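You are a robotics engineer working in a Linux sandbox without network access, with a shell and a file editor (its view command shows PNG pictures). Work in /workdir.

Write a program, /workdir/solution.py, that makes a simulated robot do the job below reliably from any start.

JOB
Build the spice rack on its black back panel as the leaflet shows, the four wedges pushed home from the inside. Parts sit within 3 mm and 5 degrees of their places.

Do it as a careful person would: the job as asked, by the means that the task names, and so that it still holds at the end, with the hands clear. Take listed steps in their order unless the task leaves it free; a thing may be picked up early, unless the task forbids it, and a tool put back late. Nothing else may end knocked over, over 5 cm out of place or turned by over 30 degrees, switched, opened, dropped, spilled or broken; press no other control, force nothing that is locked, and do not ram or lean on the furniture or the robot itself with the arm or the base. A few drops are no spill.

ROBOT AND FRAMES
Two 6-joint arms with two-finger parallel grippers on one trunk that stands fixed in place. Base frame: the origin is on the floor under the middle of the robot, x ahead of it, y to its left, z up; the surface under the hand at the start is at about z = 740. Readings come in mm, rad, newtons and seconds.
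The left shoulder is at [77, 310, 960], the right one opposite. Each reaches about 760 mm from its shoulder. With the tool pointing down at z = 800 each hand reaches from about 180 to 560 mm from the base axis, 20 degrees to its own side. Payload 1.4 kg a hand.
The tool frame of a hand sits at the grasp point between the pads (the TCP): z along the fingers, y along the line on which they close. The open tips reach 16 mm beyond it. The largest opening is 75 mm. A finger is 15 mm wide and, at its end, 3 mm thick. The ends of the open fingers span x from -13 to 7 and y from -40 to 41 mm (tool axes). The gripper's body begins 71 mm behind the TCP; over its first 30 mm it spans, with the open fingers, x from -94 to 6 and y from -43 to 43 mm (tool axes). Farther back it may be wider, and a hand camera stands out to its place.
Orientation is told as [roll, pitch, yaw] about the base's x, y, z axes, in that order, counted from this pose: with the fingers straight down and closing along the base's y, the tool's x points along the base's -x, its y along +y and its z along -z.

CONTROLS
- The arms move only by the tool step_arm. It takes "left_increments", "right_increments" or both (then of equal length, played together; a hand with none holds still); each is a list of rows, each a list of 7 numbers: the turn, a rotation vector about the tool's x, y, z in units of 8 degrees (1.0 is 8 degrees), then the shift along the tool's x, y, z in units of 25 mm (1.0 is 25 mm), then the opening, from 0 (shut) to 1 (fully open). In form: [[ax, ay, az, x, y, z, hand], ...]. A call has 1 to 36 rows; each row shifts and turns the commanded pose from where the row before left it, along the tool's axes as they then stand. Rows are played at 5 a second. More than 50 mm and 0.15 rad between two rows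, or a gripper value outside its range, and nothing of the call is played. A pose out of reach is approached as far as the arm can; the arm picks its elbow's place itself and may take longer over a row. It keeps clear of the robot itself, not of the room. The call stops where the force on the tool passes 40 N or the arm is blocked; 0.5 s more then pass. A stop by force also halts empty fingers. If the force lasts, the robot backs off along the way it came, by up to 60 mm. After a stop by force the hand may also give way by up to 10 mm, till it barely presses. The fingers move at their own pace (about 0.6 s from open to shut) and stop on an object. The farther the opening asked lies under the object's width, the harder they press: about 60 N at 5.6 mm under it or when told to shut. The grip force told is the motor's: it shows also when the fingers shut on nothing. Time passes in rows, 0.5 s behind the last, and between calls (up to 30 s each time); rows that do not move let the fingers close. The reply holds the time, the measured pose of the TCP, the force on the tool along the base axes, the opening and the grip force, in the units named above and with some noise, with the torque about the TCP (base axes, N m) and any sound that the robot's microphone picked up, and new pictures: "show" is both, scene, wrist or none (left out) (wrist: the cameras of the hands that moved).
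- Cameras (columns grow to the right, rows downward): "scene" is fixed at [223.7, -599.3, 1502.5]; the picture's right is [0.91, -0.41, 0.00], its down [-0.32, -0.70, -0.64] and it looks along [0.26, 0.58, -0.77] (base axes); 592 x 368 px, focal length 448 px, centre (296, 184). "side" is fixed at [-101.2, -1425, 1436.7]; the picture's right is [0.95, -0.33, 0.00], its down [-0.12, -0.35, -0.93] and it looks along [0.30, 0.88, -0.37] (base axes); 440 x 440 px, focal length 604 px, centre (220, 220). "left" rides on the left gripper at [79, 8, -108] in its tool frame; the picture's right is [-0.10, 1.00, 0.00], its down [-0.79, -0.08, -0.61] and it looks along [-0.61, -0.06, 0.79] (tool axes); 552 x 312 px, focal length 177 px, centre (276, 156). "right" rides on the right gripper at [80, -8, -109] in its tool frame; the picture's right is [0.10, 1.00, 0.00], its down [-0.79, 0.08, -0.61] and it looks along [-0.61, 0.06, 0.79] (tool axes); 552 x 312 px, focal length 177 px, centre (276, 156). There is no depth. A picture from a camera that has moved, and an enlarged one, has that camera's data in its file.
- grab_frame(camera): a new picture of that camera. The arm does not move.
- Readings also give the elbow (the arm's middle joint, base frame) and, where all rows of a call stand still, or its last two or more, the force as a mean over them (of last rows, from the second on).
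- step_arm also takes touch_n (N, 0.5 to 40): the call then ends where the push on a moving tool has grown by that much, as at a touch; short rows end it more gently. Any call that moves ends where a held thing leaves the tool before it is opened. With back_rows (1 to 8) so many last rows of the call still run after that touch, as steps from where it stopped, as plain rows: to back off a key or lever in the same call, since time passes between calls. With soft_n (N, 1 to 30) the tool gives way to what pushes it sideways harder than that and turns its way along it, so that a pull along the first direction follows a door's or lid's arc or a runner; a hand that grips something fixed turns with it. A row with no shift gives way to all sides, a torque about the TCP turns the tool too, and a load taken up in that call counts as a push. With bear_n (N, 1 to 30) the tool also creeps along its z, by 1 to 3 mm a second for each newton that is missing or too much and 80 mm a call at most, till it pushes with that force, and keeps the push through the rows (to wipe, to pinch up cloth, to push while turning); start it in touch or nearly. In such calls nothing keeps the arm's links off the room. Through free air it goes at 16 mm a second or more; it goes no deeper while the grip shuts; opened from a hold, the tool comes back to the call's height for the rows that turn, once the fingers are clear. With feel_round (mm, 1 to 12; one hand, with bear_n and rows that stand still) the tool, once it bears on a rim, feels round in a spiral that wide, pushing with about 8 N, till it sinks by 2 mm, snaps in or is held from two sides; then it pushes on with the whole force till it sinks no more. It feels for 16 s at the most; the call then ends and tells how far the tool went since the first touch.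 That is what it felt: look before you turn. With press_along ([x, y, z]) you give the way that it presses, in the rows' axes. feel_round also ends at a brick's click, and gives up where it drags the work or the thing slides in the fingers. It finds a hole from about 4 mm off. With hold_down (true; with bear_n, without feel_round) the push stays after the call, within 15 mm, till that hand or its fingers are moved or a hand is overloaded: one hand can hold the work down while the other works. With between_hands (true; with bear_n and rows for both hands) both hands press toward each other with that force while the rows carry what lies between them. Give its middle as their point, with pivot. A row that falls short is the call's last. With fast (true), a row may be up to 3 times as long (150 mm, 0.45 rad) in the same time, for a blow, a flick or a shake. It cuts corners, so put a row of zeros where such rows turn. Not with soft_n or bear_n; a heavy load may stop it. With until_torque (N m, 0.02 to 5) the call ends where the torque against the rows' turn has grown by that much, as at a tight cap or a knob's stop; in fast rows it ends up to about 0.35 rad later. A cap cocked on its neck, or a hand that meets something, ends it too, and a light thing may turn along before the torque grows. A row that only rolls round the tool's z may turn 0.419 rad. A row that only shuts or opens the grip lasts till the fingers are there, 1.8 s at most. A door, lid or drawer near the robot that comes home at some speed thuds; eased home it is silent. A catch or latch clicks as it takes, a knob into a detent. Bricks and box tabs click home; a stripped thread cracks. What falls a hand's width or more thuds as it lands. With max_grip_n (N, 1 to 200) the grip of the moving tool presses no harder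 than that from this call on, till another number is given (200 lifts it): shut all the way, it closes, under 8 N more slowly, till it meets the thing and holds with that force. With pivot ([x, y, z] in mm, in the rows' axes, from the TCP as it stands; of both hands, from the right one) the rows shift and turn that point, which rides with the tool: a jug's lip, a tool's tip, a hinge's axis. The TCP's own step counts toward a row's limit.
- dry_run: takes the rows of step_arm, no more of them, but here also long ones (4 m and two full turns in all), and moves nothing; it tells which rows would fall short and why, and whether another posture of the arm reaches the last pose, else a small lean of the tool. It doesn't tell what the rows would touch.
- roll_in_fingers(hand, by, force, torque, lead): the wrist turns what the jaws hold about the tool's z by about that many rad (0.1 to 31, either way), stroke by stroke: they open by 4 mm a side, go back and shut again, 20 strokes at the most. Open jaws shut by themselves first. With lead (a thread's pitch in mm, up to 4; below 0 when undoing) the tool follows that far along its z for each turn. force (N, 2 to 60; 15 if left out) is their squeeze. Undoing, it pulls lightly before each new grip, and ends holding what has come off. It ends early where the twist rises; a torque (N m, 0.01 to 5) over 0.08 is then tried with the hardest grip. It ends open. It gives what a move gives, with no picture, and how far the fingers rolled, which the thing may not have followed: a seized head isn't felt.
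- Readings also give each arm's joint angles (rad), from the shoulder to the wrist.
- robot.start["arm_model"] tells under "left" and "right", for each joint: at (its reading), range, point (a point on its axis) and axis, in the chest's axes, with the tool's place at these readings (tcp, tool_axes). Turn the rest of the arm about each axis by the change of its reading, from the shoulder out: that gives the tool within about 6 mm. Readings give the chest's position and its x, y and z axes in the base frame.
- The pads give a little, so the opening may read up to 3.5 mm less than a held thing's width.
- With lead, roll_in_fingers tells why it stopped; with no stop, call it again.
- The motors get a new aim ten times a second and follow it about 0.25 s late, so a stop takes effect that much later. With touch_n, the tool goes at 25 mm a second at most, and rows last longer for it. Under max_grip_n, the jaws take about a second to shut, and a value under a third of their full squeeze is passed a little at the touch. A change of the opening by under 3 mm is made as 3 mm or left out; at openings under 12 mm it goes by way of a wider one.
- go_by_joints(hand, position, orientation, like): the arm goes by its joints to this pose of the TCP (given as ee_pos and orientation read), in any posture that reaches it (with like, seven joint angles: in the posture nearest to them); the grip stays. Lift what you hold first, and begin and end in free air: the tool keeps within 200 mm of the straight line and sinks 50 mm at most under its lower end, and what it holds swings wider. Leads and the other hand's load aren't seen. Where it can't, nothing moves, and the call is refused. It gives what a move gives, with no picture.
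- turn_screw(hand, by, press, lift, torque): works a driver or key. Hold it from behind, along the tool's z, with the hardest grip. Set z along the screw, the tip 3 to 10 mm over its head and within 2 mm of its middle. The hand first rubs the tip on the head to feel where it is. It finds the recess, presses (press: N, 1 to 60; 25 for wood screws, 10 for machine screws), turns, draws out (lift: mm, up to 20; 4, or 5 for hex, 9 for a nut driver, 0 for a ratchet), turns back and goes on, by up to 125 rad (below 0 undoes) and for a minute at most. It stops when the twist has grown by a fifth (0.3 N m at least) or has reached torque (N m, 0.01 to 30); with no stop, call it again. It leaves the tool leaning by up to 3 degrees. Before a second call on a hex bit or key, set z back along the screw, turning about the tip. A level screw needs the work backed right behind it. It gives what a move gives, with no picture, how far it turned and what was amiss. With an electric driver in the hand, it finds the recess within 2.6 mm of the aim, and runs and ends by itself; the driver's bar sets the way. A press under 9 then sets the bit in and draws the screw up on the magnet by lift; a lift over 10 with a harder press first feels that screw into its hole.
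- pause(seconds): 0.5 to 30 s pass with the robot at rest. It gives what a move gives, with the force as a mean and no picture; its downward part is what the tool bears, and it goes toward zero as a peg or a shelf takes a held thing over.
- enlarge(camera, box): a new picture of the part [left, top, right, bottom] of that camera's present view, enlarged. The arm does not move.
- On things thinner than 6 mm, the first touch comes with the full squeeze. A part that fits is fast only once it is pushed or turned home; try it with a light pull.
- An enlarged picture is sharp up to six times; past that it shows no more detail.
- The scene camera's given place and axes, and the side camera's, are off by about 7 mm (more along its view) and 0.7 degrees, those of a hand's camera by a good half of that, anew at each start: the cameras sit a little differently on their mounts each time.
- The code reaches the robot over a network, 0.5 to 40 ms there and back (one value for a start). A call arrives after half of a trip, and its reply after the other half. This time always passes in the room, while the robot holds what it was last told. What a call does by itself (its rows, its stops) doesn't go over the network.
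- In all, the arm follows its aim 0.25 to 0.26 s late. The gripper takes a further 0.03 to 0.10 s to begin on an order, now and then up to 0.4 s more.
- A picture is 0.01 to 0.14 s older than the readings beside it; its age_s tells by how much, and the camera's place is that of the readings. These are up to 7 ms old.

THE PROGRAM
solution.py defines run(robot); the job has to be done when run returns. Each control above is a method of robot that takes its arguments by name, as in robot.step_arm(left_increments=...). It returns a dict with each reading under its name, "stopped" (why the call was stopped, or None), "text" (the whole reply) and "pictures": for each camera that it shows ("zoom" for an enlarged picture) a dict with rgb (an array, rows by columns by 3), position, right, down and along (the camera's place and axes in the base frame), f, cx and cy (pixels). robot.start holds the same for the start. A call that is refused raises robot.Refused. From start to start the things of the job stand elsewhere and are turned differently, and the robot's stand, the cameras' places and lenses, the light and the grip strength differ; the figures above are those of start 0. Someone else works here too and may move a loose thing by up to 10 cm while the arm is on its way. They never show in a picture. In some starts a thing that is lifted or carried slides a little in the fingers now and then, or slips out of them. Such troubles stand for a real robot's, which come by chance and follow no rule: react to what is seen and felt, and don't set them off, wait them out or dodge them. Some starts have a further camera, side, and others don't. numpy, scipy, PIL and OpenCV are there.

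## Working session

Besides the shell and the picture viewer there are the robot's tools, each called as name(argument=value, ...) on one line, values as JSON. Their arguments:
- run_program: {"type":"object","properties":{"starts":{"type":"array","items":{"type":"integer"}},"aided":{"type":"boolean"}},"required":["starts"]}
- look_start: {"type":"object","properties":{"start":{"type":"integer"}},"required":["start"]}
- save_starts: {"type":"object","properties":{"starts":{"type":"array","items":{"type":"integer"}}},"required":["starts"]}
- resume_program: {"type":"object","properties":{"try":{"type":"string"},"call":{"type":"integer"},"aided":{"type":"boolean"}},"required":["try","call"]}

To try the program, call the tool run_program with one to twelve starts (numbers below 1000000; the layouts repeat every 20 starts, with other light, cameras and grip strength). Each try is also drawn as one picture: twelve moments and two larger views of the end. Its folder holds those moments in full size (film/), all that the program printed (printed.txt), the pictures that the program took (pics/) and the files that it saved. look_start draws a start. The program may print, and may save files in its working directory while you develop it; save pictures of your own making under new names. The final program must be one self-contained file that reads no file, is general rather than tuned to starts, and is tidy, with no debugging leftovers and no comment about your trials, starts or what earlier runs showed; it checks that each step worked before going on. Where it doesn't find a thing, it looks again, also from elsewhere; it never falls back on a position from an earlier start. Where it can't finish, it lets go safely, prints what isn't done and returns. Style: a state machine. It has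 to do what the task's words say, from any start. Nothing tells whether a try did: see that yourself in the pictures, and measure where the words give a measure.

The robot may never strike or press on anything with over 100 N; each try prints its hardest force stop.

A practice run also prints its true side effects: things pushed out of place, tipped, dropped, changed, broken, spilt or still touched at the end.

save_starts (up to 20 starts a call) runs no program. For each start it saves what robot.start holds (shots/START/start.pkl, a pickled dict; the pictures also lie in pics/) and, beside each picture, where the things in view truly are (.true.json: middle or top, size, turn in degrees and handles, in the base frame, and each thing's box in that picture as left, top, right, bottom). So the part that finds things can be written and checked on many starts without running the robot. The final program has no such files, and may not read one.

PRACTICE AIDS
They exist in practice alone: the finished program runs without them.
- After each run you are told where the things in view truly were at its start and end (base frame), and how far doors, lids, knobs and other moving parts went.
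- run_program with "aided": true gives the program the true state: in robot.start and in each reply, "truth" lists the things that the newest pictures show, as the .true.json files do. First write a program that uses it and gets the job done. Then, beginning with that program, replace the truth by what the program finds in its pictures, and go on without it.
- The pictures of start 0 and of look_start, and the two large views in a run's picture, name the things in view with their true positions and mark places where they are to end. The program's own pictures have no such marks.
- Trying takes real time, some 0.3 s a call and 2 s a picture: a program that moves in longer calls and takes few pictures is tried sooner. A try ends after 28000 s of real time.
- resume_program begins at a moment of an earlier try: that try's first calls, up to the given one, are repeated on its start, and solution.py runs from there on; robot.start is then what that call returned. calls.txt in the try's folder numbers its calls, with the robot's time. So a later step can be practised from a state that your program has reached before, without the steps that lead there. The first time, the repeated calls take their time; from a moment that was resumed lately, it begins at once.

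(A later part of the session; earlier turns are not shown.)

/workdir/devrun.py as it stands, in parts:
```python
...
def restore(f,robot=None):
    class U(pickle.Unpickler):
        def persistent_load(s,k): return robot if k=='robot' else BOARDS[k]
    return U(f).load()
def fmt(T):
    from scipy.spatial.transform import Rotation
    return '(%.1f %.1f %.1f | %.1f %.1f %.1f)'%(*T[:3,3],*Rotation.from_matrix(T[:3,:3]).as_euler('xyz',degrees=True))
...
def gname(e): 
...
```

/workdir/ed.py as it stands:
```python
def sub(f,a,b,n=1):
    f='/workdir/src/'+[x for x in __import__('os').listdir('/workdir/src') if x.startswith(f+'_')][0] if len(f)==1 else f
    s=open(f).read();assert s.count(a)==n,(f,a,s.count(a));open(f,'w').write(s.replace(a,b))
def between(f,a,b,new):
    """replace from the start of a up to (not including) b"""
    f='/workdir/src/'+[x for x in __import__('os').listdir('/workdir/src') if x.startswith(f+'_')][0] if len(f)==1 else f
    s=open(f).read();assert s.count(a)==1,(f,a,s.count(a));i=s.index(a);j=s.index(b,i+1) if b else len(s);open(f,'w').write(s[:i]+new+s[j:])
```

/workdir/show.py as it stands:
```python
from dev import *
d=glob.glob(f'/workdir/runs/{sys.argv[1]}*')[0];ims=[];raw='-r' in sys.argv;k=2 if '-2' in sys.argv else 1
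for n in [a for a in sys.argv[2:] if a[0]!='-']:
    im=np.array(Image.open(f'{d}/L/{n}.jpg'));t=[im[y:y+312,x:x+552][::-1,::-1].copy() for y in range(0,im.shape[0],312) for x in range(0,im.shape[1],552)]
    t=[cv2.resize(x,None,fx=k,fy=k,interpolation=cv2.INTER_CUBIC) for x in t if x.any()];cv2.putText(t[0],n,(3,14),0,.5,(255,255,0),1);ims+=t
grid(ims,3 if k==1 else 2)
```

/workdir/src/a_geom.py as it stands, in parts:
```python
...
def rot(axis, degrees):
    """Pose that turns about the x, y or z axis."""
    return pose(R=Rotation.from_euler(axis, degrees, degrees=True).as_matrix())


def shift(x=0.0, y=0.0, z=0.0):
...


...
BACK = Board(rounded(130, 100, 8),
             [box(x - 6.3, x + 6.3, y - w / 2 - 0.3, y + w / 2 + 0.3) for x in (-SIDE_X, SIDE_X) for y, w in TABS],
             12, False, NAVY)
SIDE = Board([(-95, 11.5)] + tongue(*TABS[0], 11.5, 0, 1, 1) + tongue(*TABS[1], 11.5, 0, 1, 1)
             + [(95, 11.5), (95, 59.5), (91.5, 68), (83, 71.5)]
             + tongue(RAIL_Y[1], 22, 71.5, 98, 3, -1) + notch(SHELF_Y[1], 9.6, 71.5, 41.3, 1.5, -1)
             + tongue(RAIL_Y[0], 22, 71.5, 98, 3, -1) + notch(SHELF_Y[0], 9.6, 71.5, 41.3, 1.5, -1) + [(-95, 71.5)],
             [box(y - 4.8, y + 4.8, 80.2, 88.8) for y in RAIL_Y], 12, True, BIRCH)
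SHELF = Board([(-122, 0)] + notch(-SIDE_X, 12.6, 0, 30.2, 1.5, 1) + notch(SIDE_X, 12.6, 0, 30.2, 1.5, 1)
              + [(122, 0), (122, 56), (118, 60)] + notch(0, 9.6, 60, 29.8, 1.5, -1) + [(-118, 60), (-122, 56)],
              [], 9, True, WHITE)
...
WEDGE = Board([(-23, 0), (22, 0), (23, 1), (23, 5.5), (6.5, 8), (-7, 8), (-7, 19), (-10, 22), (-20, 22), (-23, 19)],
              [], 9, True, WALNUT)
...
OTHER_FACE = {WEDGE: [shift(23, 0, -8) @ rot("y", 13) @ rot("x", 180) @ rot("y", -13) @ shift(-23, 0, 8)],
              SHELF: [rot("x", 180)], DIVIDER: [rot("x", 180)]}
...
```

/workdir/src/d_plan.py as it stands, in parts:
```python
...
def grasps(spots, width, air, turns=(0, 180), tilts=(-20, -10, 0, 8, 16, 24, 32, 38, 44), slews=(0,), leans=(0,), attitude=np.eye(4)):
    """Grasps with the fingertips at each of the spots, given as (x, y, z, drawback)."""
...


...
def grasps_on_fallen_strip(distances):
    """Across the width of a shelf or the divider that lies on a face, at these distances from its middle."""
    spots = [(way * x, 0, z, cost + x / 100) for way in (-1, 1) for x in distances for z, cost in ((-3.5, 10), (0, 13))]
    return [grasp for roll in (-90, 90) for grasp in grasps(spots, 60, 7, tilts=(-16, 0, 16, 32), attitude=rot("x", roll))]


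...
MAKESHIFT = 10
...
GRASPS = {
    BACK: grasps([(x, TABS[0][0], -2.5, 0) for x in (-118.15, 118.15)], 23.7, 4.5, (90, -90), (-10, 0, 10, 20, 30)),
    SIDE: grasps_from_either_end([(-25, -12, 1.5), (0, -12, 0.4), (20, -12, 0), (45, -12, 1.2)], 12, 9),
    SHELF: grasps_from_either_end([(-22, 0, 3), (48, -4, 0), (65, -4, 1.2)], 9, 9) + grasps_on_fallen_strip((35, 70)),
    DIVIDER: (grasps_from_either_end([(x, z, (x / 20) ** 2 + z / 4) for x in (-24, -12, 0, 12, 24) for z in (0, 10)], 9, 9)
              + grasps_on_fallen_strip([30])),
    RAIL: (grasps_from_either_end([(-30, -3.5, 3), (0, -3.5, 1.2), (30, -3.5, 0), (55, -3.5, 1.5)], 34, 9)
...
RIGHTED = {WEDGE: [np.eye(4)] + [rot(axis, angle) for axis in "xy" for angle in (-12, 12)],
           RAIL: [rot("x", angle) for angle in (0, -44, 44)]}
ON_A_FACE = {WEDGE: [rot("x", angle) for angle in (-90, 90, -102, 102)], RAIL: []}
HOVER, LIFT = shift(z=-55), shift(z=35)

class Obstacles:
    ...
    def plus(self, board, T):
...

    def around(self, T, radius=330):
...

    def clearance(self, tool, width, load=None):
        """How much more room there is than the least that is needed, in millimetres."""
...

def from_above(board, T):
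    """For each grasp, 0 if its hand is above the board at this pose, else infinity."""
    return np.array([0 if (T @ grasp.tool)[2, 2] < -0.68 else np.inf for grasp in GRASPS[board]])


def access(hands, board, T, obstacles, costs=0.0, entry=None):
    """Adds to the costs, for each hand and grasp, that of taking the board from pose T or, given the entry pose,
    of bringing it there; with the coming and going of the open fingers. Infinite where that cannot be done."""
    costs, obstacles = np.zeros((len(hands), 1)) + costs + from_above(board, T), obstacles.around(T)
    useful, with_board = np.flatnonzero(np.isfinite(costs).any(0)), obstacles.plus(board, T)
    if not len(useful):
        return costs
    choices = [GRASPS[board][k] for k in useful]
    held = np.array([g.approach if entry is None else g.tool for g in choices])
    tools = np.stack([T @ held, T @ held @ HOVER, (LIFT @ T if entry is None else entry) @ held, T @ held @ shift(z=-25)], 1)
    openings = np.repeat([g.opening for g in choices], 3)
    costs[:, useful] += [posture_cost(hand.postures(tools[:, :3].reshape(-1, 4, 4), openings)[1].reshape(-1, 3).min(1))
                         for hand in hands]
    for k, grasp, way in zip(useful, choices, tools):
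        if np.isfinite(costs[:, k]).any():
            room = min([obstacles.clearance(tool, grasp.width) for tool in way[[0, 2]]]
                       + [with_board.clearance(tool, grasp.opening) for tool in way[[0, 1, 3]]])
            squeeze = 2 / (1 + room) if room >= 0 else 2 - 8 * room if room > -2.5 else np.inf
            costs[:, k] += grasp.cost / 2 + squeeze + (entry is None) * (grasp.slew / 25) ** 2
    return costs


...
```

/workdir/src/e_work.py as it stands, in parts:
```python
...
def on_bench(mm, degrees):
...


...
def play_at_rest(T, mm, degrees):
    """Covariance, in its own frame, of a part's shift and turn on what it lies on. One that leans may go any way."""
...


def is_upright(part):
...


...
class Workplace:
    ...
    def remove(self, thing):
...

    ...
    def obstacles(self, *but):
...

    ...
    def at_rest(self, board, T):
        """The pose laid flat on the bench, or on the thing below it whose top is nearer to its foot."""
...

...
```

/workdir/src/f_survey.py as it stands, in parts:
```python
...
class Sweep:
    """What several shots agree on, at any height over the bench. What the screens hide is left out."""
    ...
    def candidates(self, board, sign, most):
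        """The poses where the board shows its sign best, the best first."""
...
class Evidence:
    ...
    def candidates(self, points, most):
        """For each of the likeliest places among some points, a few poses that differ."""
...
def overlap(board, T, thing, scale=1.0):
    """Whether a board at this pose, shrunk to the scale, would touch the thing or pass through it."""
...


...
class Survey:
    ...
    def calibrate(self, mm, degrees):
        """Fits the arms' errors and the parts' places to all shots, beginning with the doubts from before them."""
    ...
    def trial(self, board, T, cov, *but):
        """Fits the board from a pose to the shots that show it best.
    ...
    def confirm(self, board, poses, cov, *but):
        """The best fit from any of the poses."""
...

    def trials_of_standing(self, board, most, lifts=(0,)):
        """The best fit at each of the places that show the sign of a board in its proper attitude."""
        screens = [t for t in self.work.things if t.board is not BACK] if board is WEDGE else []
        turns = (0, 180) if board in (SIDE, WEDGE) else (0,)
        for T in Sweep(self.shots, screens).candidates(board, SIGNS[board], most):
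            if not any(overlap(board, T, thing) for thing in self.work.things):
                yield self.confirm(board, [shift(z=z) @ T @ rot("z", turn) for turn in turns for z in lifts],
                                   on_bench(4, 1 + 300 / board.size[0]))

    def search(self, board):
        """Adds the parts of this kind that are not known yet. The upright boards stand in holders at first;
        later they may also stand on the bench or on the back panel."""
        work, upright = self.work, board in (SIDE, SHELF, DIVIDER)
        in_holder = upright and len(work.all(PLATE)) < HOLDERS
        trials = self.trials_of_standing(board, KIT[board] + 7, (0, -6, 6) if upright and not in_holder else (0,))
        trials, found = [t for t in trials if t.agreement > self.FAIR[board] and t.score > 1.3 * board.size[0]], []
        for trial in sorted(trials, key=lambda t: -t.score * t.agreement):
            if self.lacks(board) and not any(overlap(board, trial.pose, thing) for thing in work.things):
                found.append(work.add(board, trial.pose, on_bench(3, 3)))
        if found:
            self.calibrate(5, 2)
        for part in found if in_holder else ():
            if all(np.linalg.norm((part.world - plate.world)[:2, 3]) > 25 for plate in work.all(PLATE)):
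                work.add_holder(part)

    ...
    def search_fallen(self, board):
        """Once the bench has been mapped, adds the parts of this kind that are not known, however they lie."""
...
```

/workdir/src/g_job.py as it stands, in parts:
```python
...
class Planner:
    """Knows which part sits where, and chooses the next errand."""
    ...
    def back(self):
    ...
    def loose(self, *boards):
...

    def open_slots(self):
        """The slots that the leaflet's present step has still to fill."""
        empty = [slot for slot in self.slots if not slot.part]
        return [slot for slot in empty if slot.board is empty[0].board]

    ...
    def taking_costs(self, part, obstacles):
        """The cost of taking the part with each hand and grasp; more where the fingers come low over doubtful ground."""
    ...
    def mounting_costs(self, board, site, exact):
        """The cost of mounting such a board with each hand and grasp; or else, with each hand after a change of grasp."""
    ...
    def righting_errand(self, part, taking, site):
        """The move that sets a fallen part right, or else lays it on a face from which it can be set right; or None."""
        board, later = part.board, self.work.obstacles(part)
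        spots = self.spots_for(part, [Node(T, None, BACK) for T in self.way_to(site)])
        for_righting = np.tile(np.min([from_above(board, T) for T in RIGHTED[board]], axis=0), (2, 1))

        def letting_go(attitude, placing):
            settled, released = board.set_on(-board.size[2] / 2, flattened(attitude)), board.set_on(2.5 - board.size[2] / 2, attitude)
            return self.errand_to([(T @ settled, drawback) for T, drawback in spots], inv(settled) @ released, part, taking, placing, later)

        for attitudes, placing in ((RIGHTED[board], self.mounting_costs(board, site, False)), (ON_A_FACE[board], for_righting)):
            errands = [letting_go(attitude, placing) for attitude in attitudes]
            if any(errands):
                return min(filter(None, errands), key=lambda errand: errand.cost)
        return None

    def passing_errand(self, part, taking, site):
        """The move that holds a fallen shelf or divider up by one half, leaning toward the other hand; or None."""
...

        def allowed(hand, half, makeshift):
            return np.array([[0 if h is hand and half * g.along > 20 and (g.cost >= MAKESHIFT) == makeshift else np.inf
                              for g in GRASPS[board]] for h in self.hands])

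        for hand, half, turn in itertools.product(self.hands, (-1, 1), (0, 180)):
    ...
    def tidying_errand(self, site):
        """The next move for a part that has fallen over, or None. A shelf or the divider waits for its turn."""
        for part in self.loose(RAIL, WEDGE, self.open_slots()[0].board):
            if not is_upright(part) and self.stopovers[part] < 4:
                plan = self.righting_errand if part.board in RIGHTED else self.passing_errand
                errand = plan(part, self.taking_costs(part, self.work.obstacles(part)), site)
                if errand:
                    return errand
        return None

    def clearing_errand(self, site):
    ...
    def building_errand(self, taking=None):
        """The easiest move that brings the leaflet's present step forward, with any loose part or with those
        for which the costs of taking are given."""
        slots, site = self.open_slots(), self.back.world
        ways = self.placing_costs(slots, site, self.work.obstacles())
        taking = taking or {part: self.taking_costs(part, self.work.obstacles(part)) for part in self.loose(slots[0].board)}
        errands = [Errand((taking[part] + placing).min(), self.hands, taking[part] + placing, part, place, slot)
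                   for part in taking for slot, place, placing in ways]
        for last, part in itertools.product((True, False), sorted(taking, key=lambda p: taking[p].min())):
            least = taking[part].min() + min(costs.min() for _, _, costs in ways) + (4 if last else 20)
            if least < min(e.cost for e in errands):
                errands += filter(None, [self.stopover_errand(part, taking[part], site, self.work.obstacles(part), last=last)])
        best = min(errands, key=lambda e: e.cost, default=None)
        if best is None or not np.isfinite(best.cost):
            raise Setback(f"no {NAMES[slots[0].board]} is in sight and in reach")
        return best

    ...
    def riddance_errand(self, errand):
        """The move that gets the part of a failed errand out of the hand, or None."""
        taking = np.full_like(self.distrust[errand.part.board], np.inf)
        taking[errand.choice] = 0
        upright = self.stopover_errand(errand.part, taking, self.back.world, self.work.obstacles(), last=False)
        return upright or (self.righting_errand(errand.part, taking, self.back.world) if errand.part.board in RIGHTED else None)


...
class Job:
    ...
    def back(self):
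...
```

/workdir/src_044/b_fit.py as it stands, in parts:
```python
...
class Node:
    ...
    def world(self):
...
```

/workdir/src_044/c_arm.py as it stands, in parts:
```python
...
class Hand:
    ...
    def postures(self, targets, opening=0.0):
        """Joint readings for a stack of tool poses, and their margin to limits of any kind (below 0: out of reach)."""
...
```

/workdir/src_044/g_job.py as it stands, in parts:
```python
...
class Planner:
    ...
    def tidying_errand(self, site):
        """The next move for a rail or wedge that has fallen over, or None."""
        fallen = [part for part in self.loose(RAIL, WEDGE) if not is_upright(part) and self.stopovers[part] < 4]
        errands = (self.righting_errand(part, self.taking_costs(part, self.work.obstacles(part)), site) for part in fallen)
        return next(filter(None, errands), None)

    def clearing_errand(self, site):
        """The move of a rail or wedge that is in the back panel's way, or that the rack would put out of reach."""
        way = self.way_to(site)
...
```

View /workdir/v/z.png

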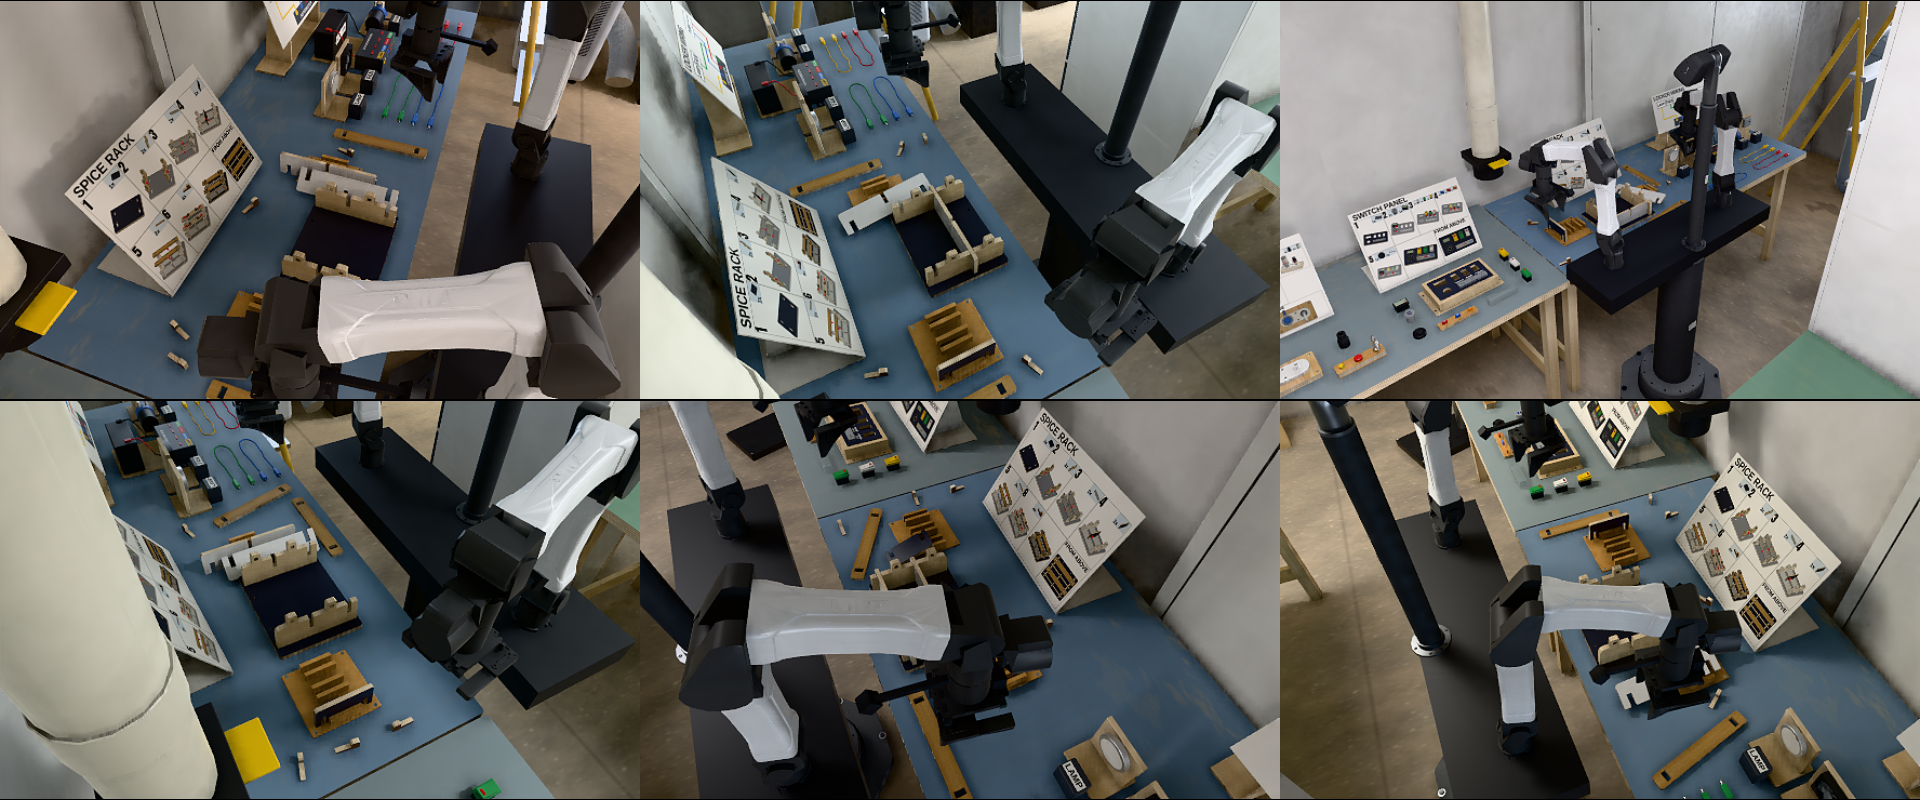

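```bash
cd /workdir; export OMP_NUM_THREADS=1 OPENBLAS_NUM_THREADS=1; cat > t51.py <<'E'
from devrun import *
for s in (180,182,183,185,186):
    S=restore(open(f'runs/045_start{s}/S3.pkl','rb'));W=S.work
    P=Planner(W)
    print('==',s)
    for p in W.all(SHELF):
        if p.parent is not None: continue
        c=P.taking_costs(p,W.obstacles(p));k=np.unravel_index(c.argmin(),c.shape)
        print(fmt(p.world),'upright',is_upright(p),'best',c.min().round(1),k,'finite',np.isfinite(c).sum(1))
        if not is_upright(p):
            obs=W.obstacles(p).around(p.world);wb=obs.plus(SHELF,p.world);out=[]
            for j,g in enumerate(GRASPS[SHELF]):
                T=p.world@g.approach
                if T[2,2]<-.5:
                    m=[h.postures([T,T@HOVER])[1].min() for h in W.hands]
                    out.append((min(obs.clearance(T,g.width),wb.clearance(T,g.opening),wb.clearance(T@shift(z=-25),g.opening)),T[2,2],g.along,g.width,max(m),j))
            for o in sorted(out,reverse=True)[:5]: print('    room %.1f down %.2f along %.0f w %.0f margin %.2f #%d'%o)
E
python3 t51.py; sed -n 232,250p src/a_geom.py
```

```text
== 180
(500.8 -213.6 776.2 | 0.2 -0.1 0.0) upright True best 0.3 (np.int64(1), np.int64(12)) finite [ 0 22]
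== 182
(495.1 -184.9 766.4 | 69.3 2.4 6.2) upright False best 8.0 (np.int64(1), np.int64(160)) finite [0 2]
    room 5.5 down -0.89 along 35 w 60 margin -1.00 #158
    room 5.5 down -0.93 along 70 w 60 margin -1.00 #175
    room 5.5 down -0.93 along 70 w 60 margin -1.00 #167
    room 5.5 down -0.93 along 35 w 60 margin -1.00 #159
    room 5.4 down -0.89 along 70 w 60 margin -1.00 #174
== 183
(441.2 -189.1 769.4 | 74.8 4.6 18.4) upright False best inf (np.int64(0), np.int64(0)) finite [0 0]
    room 1.8 down -0.95 along -70 w 60 margin 0.19 #146
    room 0.2 down -0.95 along -70 w 60 margin 0.18 #138
    room -3.2 down -0.90 along 70 w 60 margin -1.00 #174
    room -3.7 down -0.90 along 70 w 60 margin -1.00 #166
    room -5.7 down -0.77 along 70 w 60 margin -1.00 #181
== 185
(501.4 -210.7 775.7 | 0.2 -0.3 -0.0) upright True best 0.3 (np.int64(1), np.int64(12)) finite [ 0 22]
== 186
(451.0 -218.6 775.9 | 0.4 -0.2 0.3) upright True best inf (np.int64(0), np.int64(0)) finite [0 0]
(407.0 -187.2 763.5 | -131.5 -0.1 0.1) upright False best inf (np.int64(0), np.int64(0)) finite [0 0]
    room -13.8 down -0.64 along 70 w 60 margin -1.00 #117
    room -13.9 down -0.72 along 70 w 60 margin -1.00 #116
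    room -14.3 down -0.75 along 70 w 60 margin -1.00 #111
    room -14.5 down -0.72 along 35 w 60 margin 0.86 #96
    room -14.5 down -0.72 along 70 w 60 margin -1.00 #110
             + tongue(RAIL_Y[0], 22, 71.5, 98, 3, -1) + notch(SHELF_Y[0], 9.6, 71.5, 41.3, 1.5, -1) + [(-95, 71.5)],
             [box(y - 4.8, y + 4.8, 80.2, 88.8) for y in RAIL_Y], 12, True, BIRCH)
SHELF = Board([(-122, 0)] + notch(-SIDE_X, 12.6, 0, 30.2, 1.5, 1) + notch(SIDE_X, 12.6, 0, 30.2, 1.5, 1)
              + [(122, 0), (122, 56), (118, 60)] + notch(0, 9.6, 60, 29.8, 1.5, -1) + [(-118, 60), (-122, 56)],
              [], 9, True, WHITE)
DIVIDER = Board([(-61, 0)] + notch(-45, 9.6, 0, 30.2, 1.5, 1) + notch(45, 9.6, 0, 30.2, 1.5, 1)
                + [(61, 0), (61, 56), (57, 60), (-57, 60), (-61, 56)], [], 9, True, NAVY)
RAIL = Board(rounded(127, 17, 6), [box(x - 6.3, x + 6.3, -11.3, 11.3) for x in (-SIDE_X, SIDE_X)], 9, False, OAK)
WEDGE = Board([(-23, 0), (22, 0), (23, 1), (23, 5.5), (6.5, 8), (-7, 8), (-7, 19), (-10, 22), (-20, 22), (-23, 19)],
              [], 9, True, WALNUT)
# A standing wedge is easily mistaken for itself turned end for end, and a fallen part for itself on its other face.
END_FOR_END = {WEDGE: [rot("z", 180)]}
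OTHER_FACE = {WEDGE: [shift(23, 0, -8) @ rot("y", 13) @ rot("x", 180) @ rot("y", -13) @ shift(-23, 0, 8)],
              SHELF: [rot("x", 180)], DIVIDER: [rot("x", 180)]}
CLEAT = Board(box(-36, 36, 0, 22), [], 8, True, OAK, OAK)
PLATE = Board(box(-74, 74, -22, 22), [], 6, False, OAK, OAK)
LEAFLET = Board(box(-210, 210, 0, 297), [], 20, True, WHITE, WHITE)
FIXTURES = (CLEAT, PLATE, LEAFLET)
NAMES = {BACK: "back panel", SIDE: "side panel", SHELF: "shelf", DIVIDER: "divider", RAIL: "rail", WEDGE: "wedge"}
```

```bash
cd /workdir; export OMP_NUM_THREADS=1 OPENBLAS_NUM_THREADS=1; sed -n 374,381p runs/045_start185/calls.txt | cut -c1-300; grep -n "def is_holding" -A8 src/c_arm.py; grep -n "def grip" -A14 src/c_arm.py; tail -12 runs/045_start185/log.txt | cut -c1-300; python3 show.py 045_start185 50 51
```

```text
374 398.2 s step_arm
375 398.9 s step_arm
376 399.7 s step_arm
377 399.7 s grab_frame
378 399.7 s enlarge
379 400.9 s step_arm
380 402.2 s step_arm
381 403.5 s step_arm
311:    def is_holding(self):
312-        return -4 < self.width - self.grasp.width < 2
313-
314-    def keep_correction(self):
315-        self.residual = inv(self.read @ self.error_at(self.q)) @ self.pose
316-
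317-    def outlines(self):
318-        """The corners of the gripper's pieces, in the tool's frame."""
319-        fingers = [(s.corners + [0, self.width / 2, 0]) * [1, way, 1] for s in FINGER for way in (-1, 1)]
304:    def grip(self, opening):
305-        self.opening = opening
306-        self._play([self.aim] * 2)
307-
308-    def is_bearing(self):
309-        return self.force[2] > 7
310-
311-    def is_holding(self):
312-        return -4 < self.width - self.grasp.width < 2
313-
314-    def keep_correction(self):
315-        self.residual = inv(self.read @ self.error_at(self.q)) @ self.pose
316-
317-    def outlines(self):
318-        """The corners of the gripper's pieces, in the tool's frame."""
 recover c420
 survey c422 85s back(401 -40 745|89) rail(439 336 745|180) rail(426 -418 744|15) divider(500 265 776|-0) wedge(636 -60 751|113) wedge(681 361 751|65) wedge(514 -327 751|-145) wedge(708 268 751|7) shelf(431 -248 773|1) shelf(502 -213 775|0)
choose 4s right shelf u70 turn-0 tilt0 cost 34.4 from (431 -248|1) to (340 50|0)
 pick_up c459 L52(0.93) L53(0.90)Setback: a shelf is not where it was

 recover c468
 survey c470 73s back(401 -39 745|89) rail(438 336 745|180) rail(426 -418 744|15) divider(500 265 776|0) wedge(636 -60 751|114) wedge(680 361 751|64) wedge(514 -327 751|-145) wedge(708 268 751|7) shelf(502 -213 776|0) shelf(431 -248 772|1)
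choose 2s right shelf u70 turn-0 tilt0 cost 38.8 from (431 -248|1) to (340 50|0)
 pick_up c504 L54(0.95) L55(0.89)Setback: a shelf is not where it was

 finish c514Not done: 2 x shelf, 1 x divider, 2 x rail, 4 x wedge
END c517 2 mounted; real 21 min cpu 207 s
```

View /workdir/v/z.png

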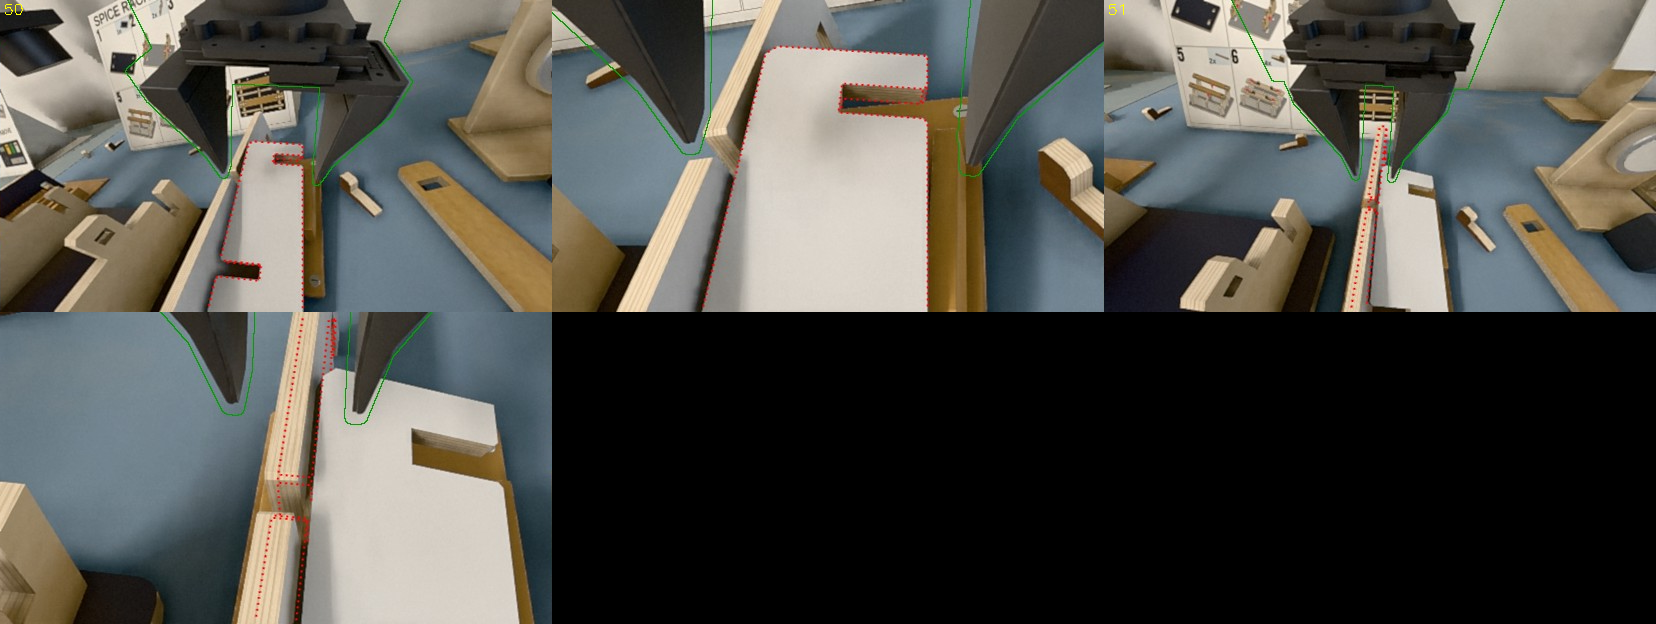

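```bash
cd /workdir; export OMP_NUM_THREADS=1 OPENBLAS_NUM_THREADS=1; cp -r src src_045; cat > e17.py <<'E'
from ed import *
sub('d','''    """Across the width of a shelf or the divider that lies on a face, at these distances from its middle."""
    spots = [(way * x, 0, z, cost + x / 100) for way in (-1, 1) for x in distances for z, cost in ((-3.5, 10), (0, 13))]
    return [grasp for roll in (-90, 90) for grasp in grasps(spots, 60, 7, tilts=(-16, 0, 16, 32), attitude=rot("x", roll))]
''','''    """At these distances from the middle of a shelf or the divider: across its width if it lies more or less
    on a face, and on either long edge if it leans or stands on its head."""
    def across(width, rolls, z, cost, **angles):
        spots = [(way * x, 0, z, cost + x / 60) for way in (-1, 1) for x in distances]
        return [grasp for roll in rolls for grasp in grasps(spots, width, 7, attitude=rot("x", roll), **angles)]

    return (across(60, (-90, 90), -3.5, 10, tilts=(-16, 0, 16, 32)) + across(60, (-90, 90), 0, 13, tilts=(-16, 0, 16, 32))
            + across(60, (-102, -78, 78, 102), -9, 14, tilts=(-16, 0, 20)) + across(9, (0, 180), 14, 12, tilts=(0, 20))
            + across(9, (0, 180), 16, 16, tilts=(0, 20), leans=(-22, 22)))
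''')
sub('d','grasps_on_fallen_strip((35, 70))','grasps_on_fallen_strip((35, 70, 113))')
sub('d','+ grasps_on_fallen_strip([30])),','+ grasps_on_fallen_strip((26, 55))),')
sub('d','''ON_A_FACE = {WEDGE: [rot("x", angle) for angle in (-90, 90, -102, 102)], RAIL: []}
''','''ON_A_FACE = {board: [rot("x", way * angle) for angle in angles for way in (-1, 1)]
             for board, angles in ((WEDGE, (90, 102)), (SHELF, (90, 134)), (DIVIDER, (90, 134)))}
HALF_UPRIGHT = [rot("x", -45), rot("x", 45)]
''')
sub('g','for T in RIGHTED[board]], axis=0), (2, 1))','for T in RIGHTED.get(board, HALF_UPRIGHT)], axis=0), (2, 1))')
sub('g','''        for attitudes, placing in ((RIGHTED[board], self.mounting_costs(board, site, False)), (ON_A_FACE[board], for_righting)):
            errands = [letting_go(attitude, placing) for attitude in attitudes]
''','''        for attitudes, placing in ((RIGHTED, self.mounting_costs(board, site, False)), (ON_A_FACE, for_righting)):
            errands = [letting_go(attitude, placing) for attitude in attitudes.get(board, [])]
''')
sub('g','''        def allowed(hand, half, makeshift):
            return np.array([[0 if h is hand and half * g.along > 20 and (g.cost >= MAKESHIFT) == makeshift else np.inf
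                              for g in GRASPS[board]] for h in self.hands])
''','''        def allowed(hand, half, giving):
            return np.array([[0 if h is hand and half * g.along > 20 and (g.width > 30 if giving else g.cost < MAKESHIFT) else np.inf
                              for g in GRASPS[board]] for h in self.hands])
''')
sub('g','''        """The next move for a part that has fallen over, or None. A shelf or the divider waits for its turn."""
        for part in self.loose(RAIL, WEDGE, self.open_slots()[0].board):
            if not is_upright(part) and self.stopovers[part] < 4:
                plan = self.righting_errand if part.board in RIGHTED else self.passing_errand
                errand = plan(part, self.taking_costs(part, self.work.obstacles(part)), site)
                if errand:
                    return errand
        return None
''','''        """The next move for a rail or wedge that has fallen over, or None."""
        for part in self.fallen(RAIL, WEDGE):
            errand = self.righting_errand(part, self.taking_costs(part, self.work.obstacles(part)), site)
            if errand:
                return errand
        return None
''')
sub('g','''    def open_slots(self):''','''    def fallen(self, *boards):
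        return [part for part in self.loose(*boards) if not is_upright(part) and self.stopovers[part] < 4]

    def open_slots(self):''')
sub('g','''        best = min(errands, key=lambda e: e.cost, default=None)
        if best is None''','''        for part in self.fallen(SHELF, DIVIDER):
            if part in taking and min(e.cost for e in errands) > 15:
                errands += filter(None, [self.passing_errand(part, taking[part], site) or self.righting_errand(part, taking[part], site)])
        best = min(errands, key=lambda e: e.cost, default=None)
        if best is None''')
sub('g','''        return upright or (self.righting_errand(errand.part, taking, self.back.world) if errand.part.board in RIGHTED else None)''','''        return upright or self.righting_errand(errand.part, taking, self.back.world)''')
E
python3 e17.py; grep -n "def spots" -A22 src/d_plan.py; cat > t52.py <<'E'
from devrun import *
import sys
for s,n in [a.split(':') for a in sys.argv[1:]]:
    S=restore(open(f'runs/045_start{s}/S{n}.pkl','rb'));W=S.work
    P=Planner(W)
    for t in W.things:
        if t.parent is W.back:
            sl,pl=min(((sl,pl) for sl in P.slots if sl.board is t.board and not sl.part for pl in sl.places),key=lambda x:sum(gap(x[1],t.local)));sl.part,sl.place=t,pl
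    print('==',s)
    for rep in range(3):
        if P.open_slots()[0].board is not SHELF: break
        for p in P.loose(SHELF): print('  ',fmt(p.world),'take %.1f'%P.taking_costs(p,W.obstacles(p)).min())
        t=time.time()
        try: e=P.building_errand()
        except Setback as x: print(x,'%.0fs'%(time.time()-t));break
        print('  -> %.0fs'%(time.time()-t),gname(e),'w',e.grasp.width,'along',e.grasp.along,'cost %.1f'%e.cost,fmt(e.part.world),'SLOT' if e.slot else 'PASS' if e.grasps_left is not None else 'to',fmt(e.target))
        if e.slot: e.slot.part,e.slot.place=e.part,e.target;e.part.local,e.part.parent=e.target,W.back
        elif e.grasps_left is not None: W.remove(e.part);sl=P.open_slots()[0];sl.part=W.add(SHELF,sl.places[0],None,W.back);sl.place=sl.places[0]
        else: e.part.local=W.at_rest(SHELF,e.target)
E
(python3 t52.py 180:4 182:3 > v/a.txt 2>&1 &  python3 t52.py 183:3 186:3 185:4 >v/b.txt 2>&1; wait); cat v/a.txt v/b.txt
```

```text
274:    def spots(self, board, taken, patch=20):
275-        """For each patch of the bench and each heading, the roomiest pose for the board, and its drawback."""
276-        free = self.bare & ~self.under_any(taken)
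277-        room = cv2.distanceTransform(free.astype(np.uint8), cv2.DIST_L2, 3) * self.PITCH
278-        half = int(board.size[0] / 2 / self.PITCH) + 3
279-        offsets = np.indices((2 * half + 1,) * 2).transpose(1, 2, 0) * self.PITCH - half * self.PITCH
280-        found = []
281-        for yaw in range(0, 360, 30 if board is WEDGE else 15):
282-            footprint = (np.abs(offsets @ rot("z", yaw)[:2, :2]) <= board.size[:2] / 2 + 1).all(-1)
283-            least = cv2.erode(room, footprint.astype(np.uint8), borderValue=0)
284-            for i, j in itertools.product(*[range(0, n, patch) for n in self.SHAPE]):
285-                part = least[i:i + patch, j:j + patch].clip(0, 45)
286-                if part.max() >= 14:
287-                    centre = self.cells[i:, j:][np.unravel_index(part.argmax(), part.shape)]
288-                    found.append((shift(*centre, BENCH_Z + board.size[2] / 2) @ rot("z", yaw), (22 / part.max()) ** 2))
289-        return found
== 180
   (501.1 -216.9 776.1 | 0.4 -0.1 0.4) take 7.3
   (441.9 -186.8 763.6 | -134.0 -0.1 0.0) take 7.6
  -> 18s right shelf u-35 turn0 tilt20 w 9 along -35.0 cost 18.0 (501.1 -216.9 776.1 | 0.4 -0.1 0.4) to (280.0 120.0 770.0 | 0.0 0.0 90.0)
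   (280.0 120.0 770.0 | 0.0 0.0 90.0) take 0.4
   (441.9 -186.8 763.6 | -134.0 -0.1 0.0) take 6.7
  -> 3s left shelf u48 turn180 tilt8 w 9 along 48.0 cost 0.8 (280.0 120.0 770.0 | 0.0 0.0 90.0) SLOT (0.0 -75.0 36.0 | 0.0 0.0 180.0)
   (441.9 -186.8 763.6 | -134.0 -0.1 0.0) take 6.7
  -> 10s right shelf u-35 turn0 tilt-0 w 9 along -35.0 cost 22.9 (441.9 -186.8 763.6 | -134.0 -0.1 0.0) to (360.0 -264.0 766.6 | -134.0 -0.0 -45.0)
== 182
   (495.1 -184.9 766.4 | 69.3 2.4 6.2) take 8.1
  -> 3s right shelf u70 turn20 tilt4 w 60 along 70.0 cost 33.3 (495.1 -184.9 766.4 | 69.3 2.4 6.2) PASS (340.0 50.0 940.0 | 45.0 0.0 160.0)
== 183
   (441.2 -189.1 769.4 | 74.8 4.6 18.4) take 6.7
  -> 5s right shelf u-70 turn20 tilt4 w 60 along -70.0 cost 25.6 (441.2 -189.1 769.4 | 74.8 4.6 18.4) PASS (340.0 0.0 940.0 | 45.0 0.0 140.0)
== 186
   (451.0 -218.6 775.9 | 0.4 -0.2 0.3) take 7.2
   (407.0 -187.2 763.5 | -131.5 -0.1 0.1) take inf
  -> 14s right shelf u-35 turn0 tilt0 w 9 along -35.0 cost 17.3 (451.0 -218.6 775.9 | 0.4 -0.2 0.3) to (268.0 28.0 770.0 | 0.0 0.0 90.0)
   (268.0 28.0 770.0 | 0.0 0.0 90.0) take 0.4
   (407.0 -187.2 763.5 | -131.5 -0.1 0.1) take inf
  -> 3s right shelf u-48 turn0 tilt8 w 9 along -48.0 cost 0.8 (268.0 28.0 770.0 | 0.0 0.0 90.0) SLOT (0.0 -75.0 36.0 | 0.0 0.0 180.0)
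   (407.0 -187.2 763.5 | -131.5 -0.1 0.1) take inf
no shelf is in sight and in reach 4s
== 185
   (431.2 -247.7 773.1 | -73.8 -8.4 0.8) take 5.7
  -> 10s right shelf u113 turn-0 tilt0 w 60 along 113.0 cost 15.7 (431.2 -247.7 773.1 | -73.8 -8.4 0.8) PASS (340.0 50.0 940.0 | -45.0 0.0 0.0)
no shelf is in sight and in reach 1s
```

```bash
cd /workdir; export OMP_NUM_THREADS=1 OPENBLAS_NUM_THREADS=1; cat > e18.py <<'E'
from ed import *
sub('d','''def from_above(board, T):
    """For each grasp, 0 if its hand is above the board at this pose, else infinity."""
    return np.array([0 if (T @ grasp.tool)[2, 2] < -0.68 else np.inf for grasp in GRASPS[board]])
''','''def from_above(board, T, coming=False):
    """For each grasp, 0 if its hand is above the board at this pose, as it holds or as it comes; else infinity."""
    return np.array([0 if T[2] @ (grasp.approach if coming else grasp.tool)[:, 2] < -0.68 else np.inf for grasp in GRASPS[board]])
''')
sub('d','+ costs + from_above(board, T), obstacles.around(T)','+ costs + from_above(board, T, entry is None), obstacles.around(T)')
E
python3 e18.py; cat > t53.py <<'E'
from devrun import *
import sys
for s,n in [a.split(':') for a in sys.argv[1:]]:
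    S=restore(open(f'runs/045_start{s}/S{n}.pkl','rb'));W=S.work
    S.calibrate(3,1.5);print('==',s)
    for T in Sweep(S.shots,[]).candidates(DIVIDER,SIGNS[DIVIDER],4):
        if any(overlap(DIVIDER,T,t) for t in W.things if t.board is not DIVIDER): continue
        for turn in (np.eye(4),rot('x',180)):
            t=S.confirm(DIVIDER,[shift(z=z)@T@turn for z in (0,-6,6)],on_bench(4,3.5),*W.all(DIVIDER))
            if t.agreement>.3: print('  %.0f %.2f'%t[:2],fmt(t.pose))
E
(python3 t52.py 186:3 > v/a.txt 2>&1; python3 t53.py 180:3 185:3 >> v/a.txt 2>&1) &  python3 t53.py 187:3 187:4 181:3 184:4 182:2 >v/b.txt 2>&1; wait; cat v/a.txt v/b.txt
```

```text
== 186
   (451.0 -218.6 775.9 | 0.4 -0.2 0.3) take 7.2
   (407.0 -187.2 763.5 | -131.5 -0.1 0.1) take inf
  -> 14s right shelf u-35 turn0 tilt0 w 9 along -35.0 cost 17.3 (451.0 -218.6 775.9 | 0.4 -0.2 0.3) to (268.0 28.0 770.0 | 0.0 0.0 90.0)
   (268.0 28.0 770.0 | 0.0 0.0 90.0) take 0.4
   (407.0 -187.2 763.5 | -131.5 -0.1 0.1) take 9.5
  -> 3s right shelf u-48 turn0 tilt8 w 9 along -48.0 cost 0.8 (268.0 28.0 770.0 | 0.0 0.0 90.0) SLOT (0.0 -75.0 36.0 | 0.0 0.0 180.0)
   (407.0 -187.2 763.5 | -131.5 -0.1 0.1) take 9.5
  -> 10s right shelf u-35 turn0 tilt-0 w 9 along -35.0 cost 27.3 (407.0 -187.2 763.5 | -131.5 -0.1 0.1) to (420.0 -328.0 766.6 | 134.0 0.0 0.0)
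== 180
  477 0.89 (501.3 265.6 776.3 | -0.1 -0.0 0.1)
  433 0.65 (500.8 265.6 776.1 | 179.9 0.0 0.1)
== 185
  513 0.84 (500.3 265.1 776.1 | -0.0 -0.0 0.1)
  487 0.68 (499.2 265.1 775.9 | 180.0 0.0 0.0)
== 187
== 187
== 181
== 184
== 182
  474 0.91 (501.2 265.9 775.6 | -0.0 0.1 -0.2)
  374 0.55 (501.2 265.9 775.6 | 180.0 0.1 -0.2)
```

```bash
cd /workdir; export OMP_NUM_THREADS=1 OPENBLAS_NUM_THREADS=1; cat > t53.py <<'E'
from devrun import *
import sys
for s,n in [a.split(':') for a in sys.argv[1:]]:
    S=restore(open(f'runs/045_start{s}/S{n}.pkl','rb'));W=S.work
    print('==',s,n,[fmt(p.world) for p in W.all(DIVIDER)])
    for p in W.all(DIVIDER): W.remove(p)
    S.calibrate(3,1.5);S.search(DIVIDER);print(' search',[fmt(p.world) for p in W.all(DIVIDER)])
    if not W.all(DIVIDER): S.search_fallen(DIVIDER);print(' fallen',[fmt(p.world) for p in W.all(DIVIDER)])
    for p in W.all(DIVIDER):
        for turn in (np.eye(4),rot('x',180)):
            t=S.trial(DIVIDER,p.world@turn,play_at_rest(p.world,2,2),p);print('  %.0f %.2f'%t[:2],fmt(t.pose))
E
(python3 t53.py 187:3 187:4 > v/a.txt 2>&1) &  python3 t53.py 181:3 184:4 >v/b.txt 2>&1; wait; cat v/a.txt v/b.txt; python3 show.py 045_start187 64 65 96
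```

```text
== 187 3 []
 search ['(305.5 152.5 769.6 | -0.0 -0.0 1.1)']
  567 0.59 (305.2 152.6 769.6 | -0.0 -0.1 1.3)
  825 0.93 (304.6 152.5 769.5 | 180.0 -0.0 1.2)
== 187 4 ['(400.3 -416.4 770.2 | -0.0 0.1 -44.6)']
 search []
 fallen []
== 181 3 []
 search []
 fallen ['(425.8 59.2 769.4 | -0.0 0.1 -177.6)']
  495 0.83 (425.8 59.4 769.0 | -0.0 0.2 -177.6)
  393 0.51 (425.3 59.4 768.9 | 180.0 0.2 -177.6)
== 184 4 []
 search []
 fallen []
```

View /workdir/v/z.png

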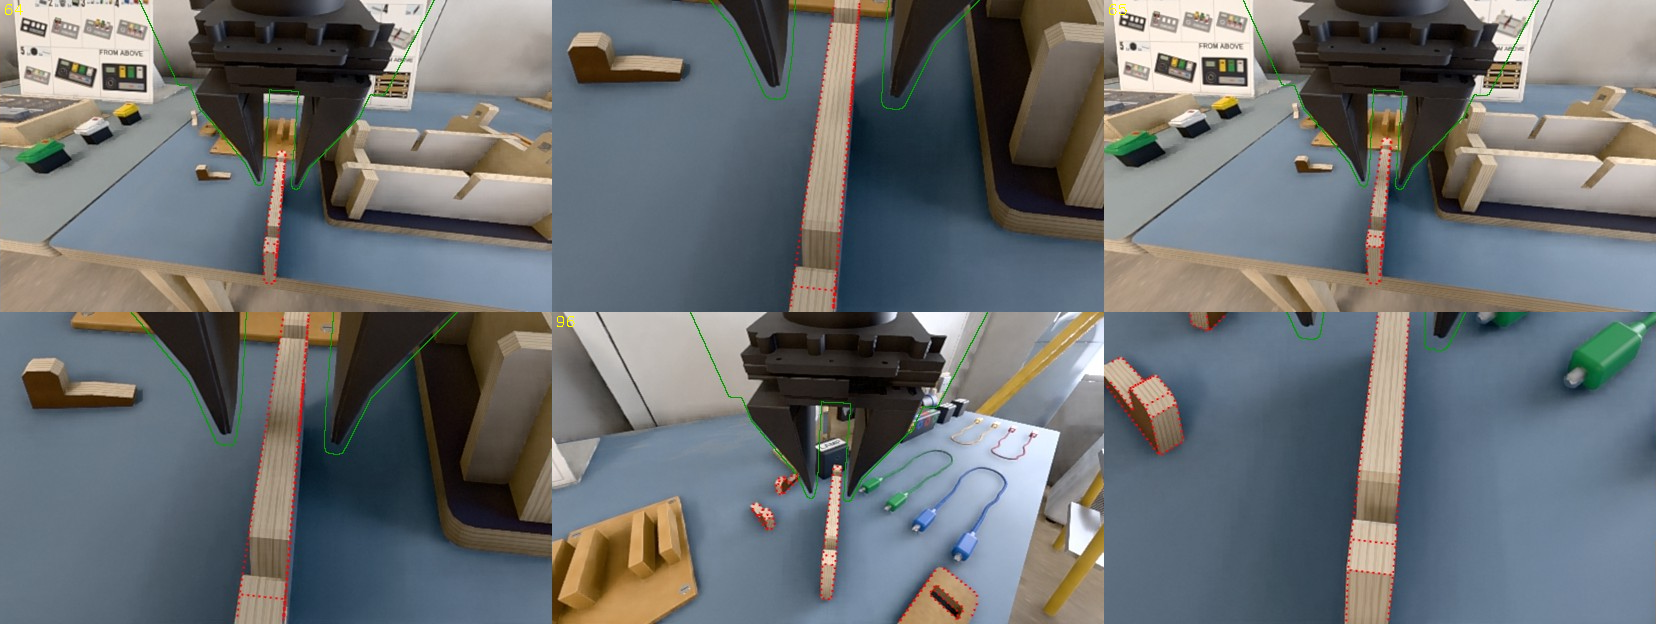

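```bash
cd /workdir; export OMP_NUM_THREADS=1 OPENBLAS_NUM_THREADS=1; cat > e19.py <<'E'
from ed import *
sub('f','''    def trials_of_standing(self, board, most, lifts=(0,)):
        """The best fit at each of the places that show the sign of a board in its proper attitude."""
        screens = [t for t in self.work.things if t.board is not BACK] if board is WEDGE else []
        turns = (0, 180) if board in (SIDE, WEDGE) else (0,)
''','''    def trials_of_standing(self, board, most, astray=False):
        """The best fit at each of the places that show the sign of a standing board.
        One that is astray from its holder may stand higher or lower, or on its head."""
        screens = [t for t in self.work.things if t.board is not BACK] if board is WEDGE else []
        turns = [rot("z", turn) for turn in ((0, 180) if board in (SIDE, WEDGE) else (0,))]
        turns, lifts = (turns + OTHER_FACE.get(board, []), (0, -6, 6)) if astray else (turns, (0,))
''')
sub('f','[shift(z=z) @ T @ rot("z", turn) for turn in turns for z in lifts]','[shift(z=z) @ T @ turn for turn in turns for z in lifts]')
sub('f','KIT[board] + 7, (0, -6, 6) if upright and not in_holder else (0,))','KIT[board] + 7, upright and not in_holder)')
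sub('a','''and a fallen part for itself on its other face.''','''and a fallen part for itself turned over.''')
E
python3 e19.py; sed -i 's/OTHER_FACE/TURNED_OVER/g' src/*.py; grep -n "TURNED_OVER" -A1 src/a_geom.py; sed -n 40,80p mock3.py
```

```text
244:TURNED_OVER = {WEDGE: [shift(23, 0, -8) @ rot("y", 13) @ rot("x", 180) @ rot("y", -13) @ shift(-23, 0, 8)],
245-              SHELF: [rot("x", 180)], DIVIDER: [rot("x", 180)]}
        return J.choose
    Job.survey=survey;wa=M.Workplace.watch;out=[]
    def watch(W,*a):
        r=wa(W,*a);out.append('' if len(r)==2 else 'NOWATCH');return r
    M.Workplace.watch=watch;ch=Job.choose
    done=set()
    def choose(J):
        sl=J.plan.open_slots()
        if sl and sl[0].board is RAIL: return None
        if sl and sl[0].board in (SHELF,DIVIDER) and (n,sl[0]) not in done:
            done.add((n,sl[0]));b=sl[0].board;p=J.plan.loose(b)[0];rng=np.random.default_rng(n+len(done));W=J.work;T0=p.world
            for _ in range(500):
                T=shift(*rng.normal(0,40,2),0)@shift(*T0[:2,3])@rot('z',rng.normal(0,25))@rot('x',rng.choice([-90,90]))
                T=b.set_on(BENCH_Z,T);ob=W.obstacles(p);loc=apply(inv(T),ob.points)
                near=ob.points[(np.abs(loc[:,[0,2]])<b.size[[0,2]]/2+2).all(1)]
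                top=max(BENCH_Z,near[:,2].max(initial=0))
                if top<BENCH_Z+30: break
            p.local=b.set_on(top,T);out.append('FELL'+fmt(p.local))
        t=time.time();r=ch(J);e=J.errand
        if e and e.grasps_left is not None: out.append('[%.0fs %s %s]'%(time.time()-t,gname(e),fmt(e.target)))
        if e: out.append('%s%s%s%.0f'%(e.hand.name[0].upper(),name(e.part)[:2],'' if e.slot else '>(%d,%d,%d)'%(*e.target[:2,3],yaw_of(e.target)),e.cost)+('t%.0f'%-np.degrees(np.arcsin(e.grasp.tool[2,0])))+('s%d'%e.grasp.slew if e.grasp.slew else ''))
        return r
    Job.choose=choose;oe=Planner.onward_errand
    def onward(P,e):
        r=oe(P,e);out.append('{%s %.1f %s}'%(gname(r),r.cost,'SLOT' if r.slot else fmt(r.target)));return r
    Planner.onward_errand=onward
    for n in map(int,sys.argv[1:]):
        m=Mock(n);J=Job(m);J.MOST_SETBACKS=1;t=time.time();out.clear()
        m.widths=lambda h:(lambda g:g.width if g else 0)(J.hands[h=='right'].grasp)
        J.run();print(n,'%.0fs'%(time.time()-t),' '.join(filter(None,out)),flush=True)
```

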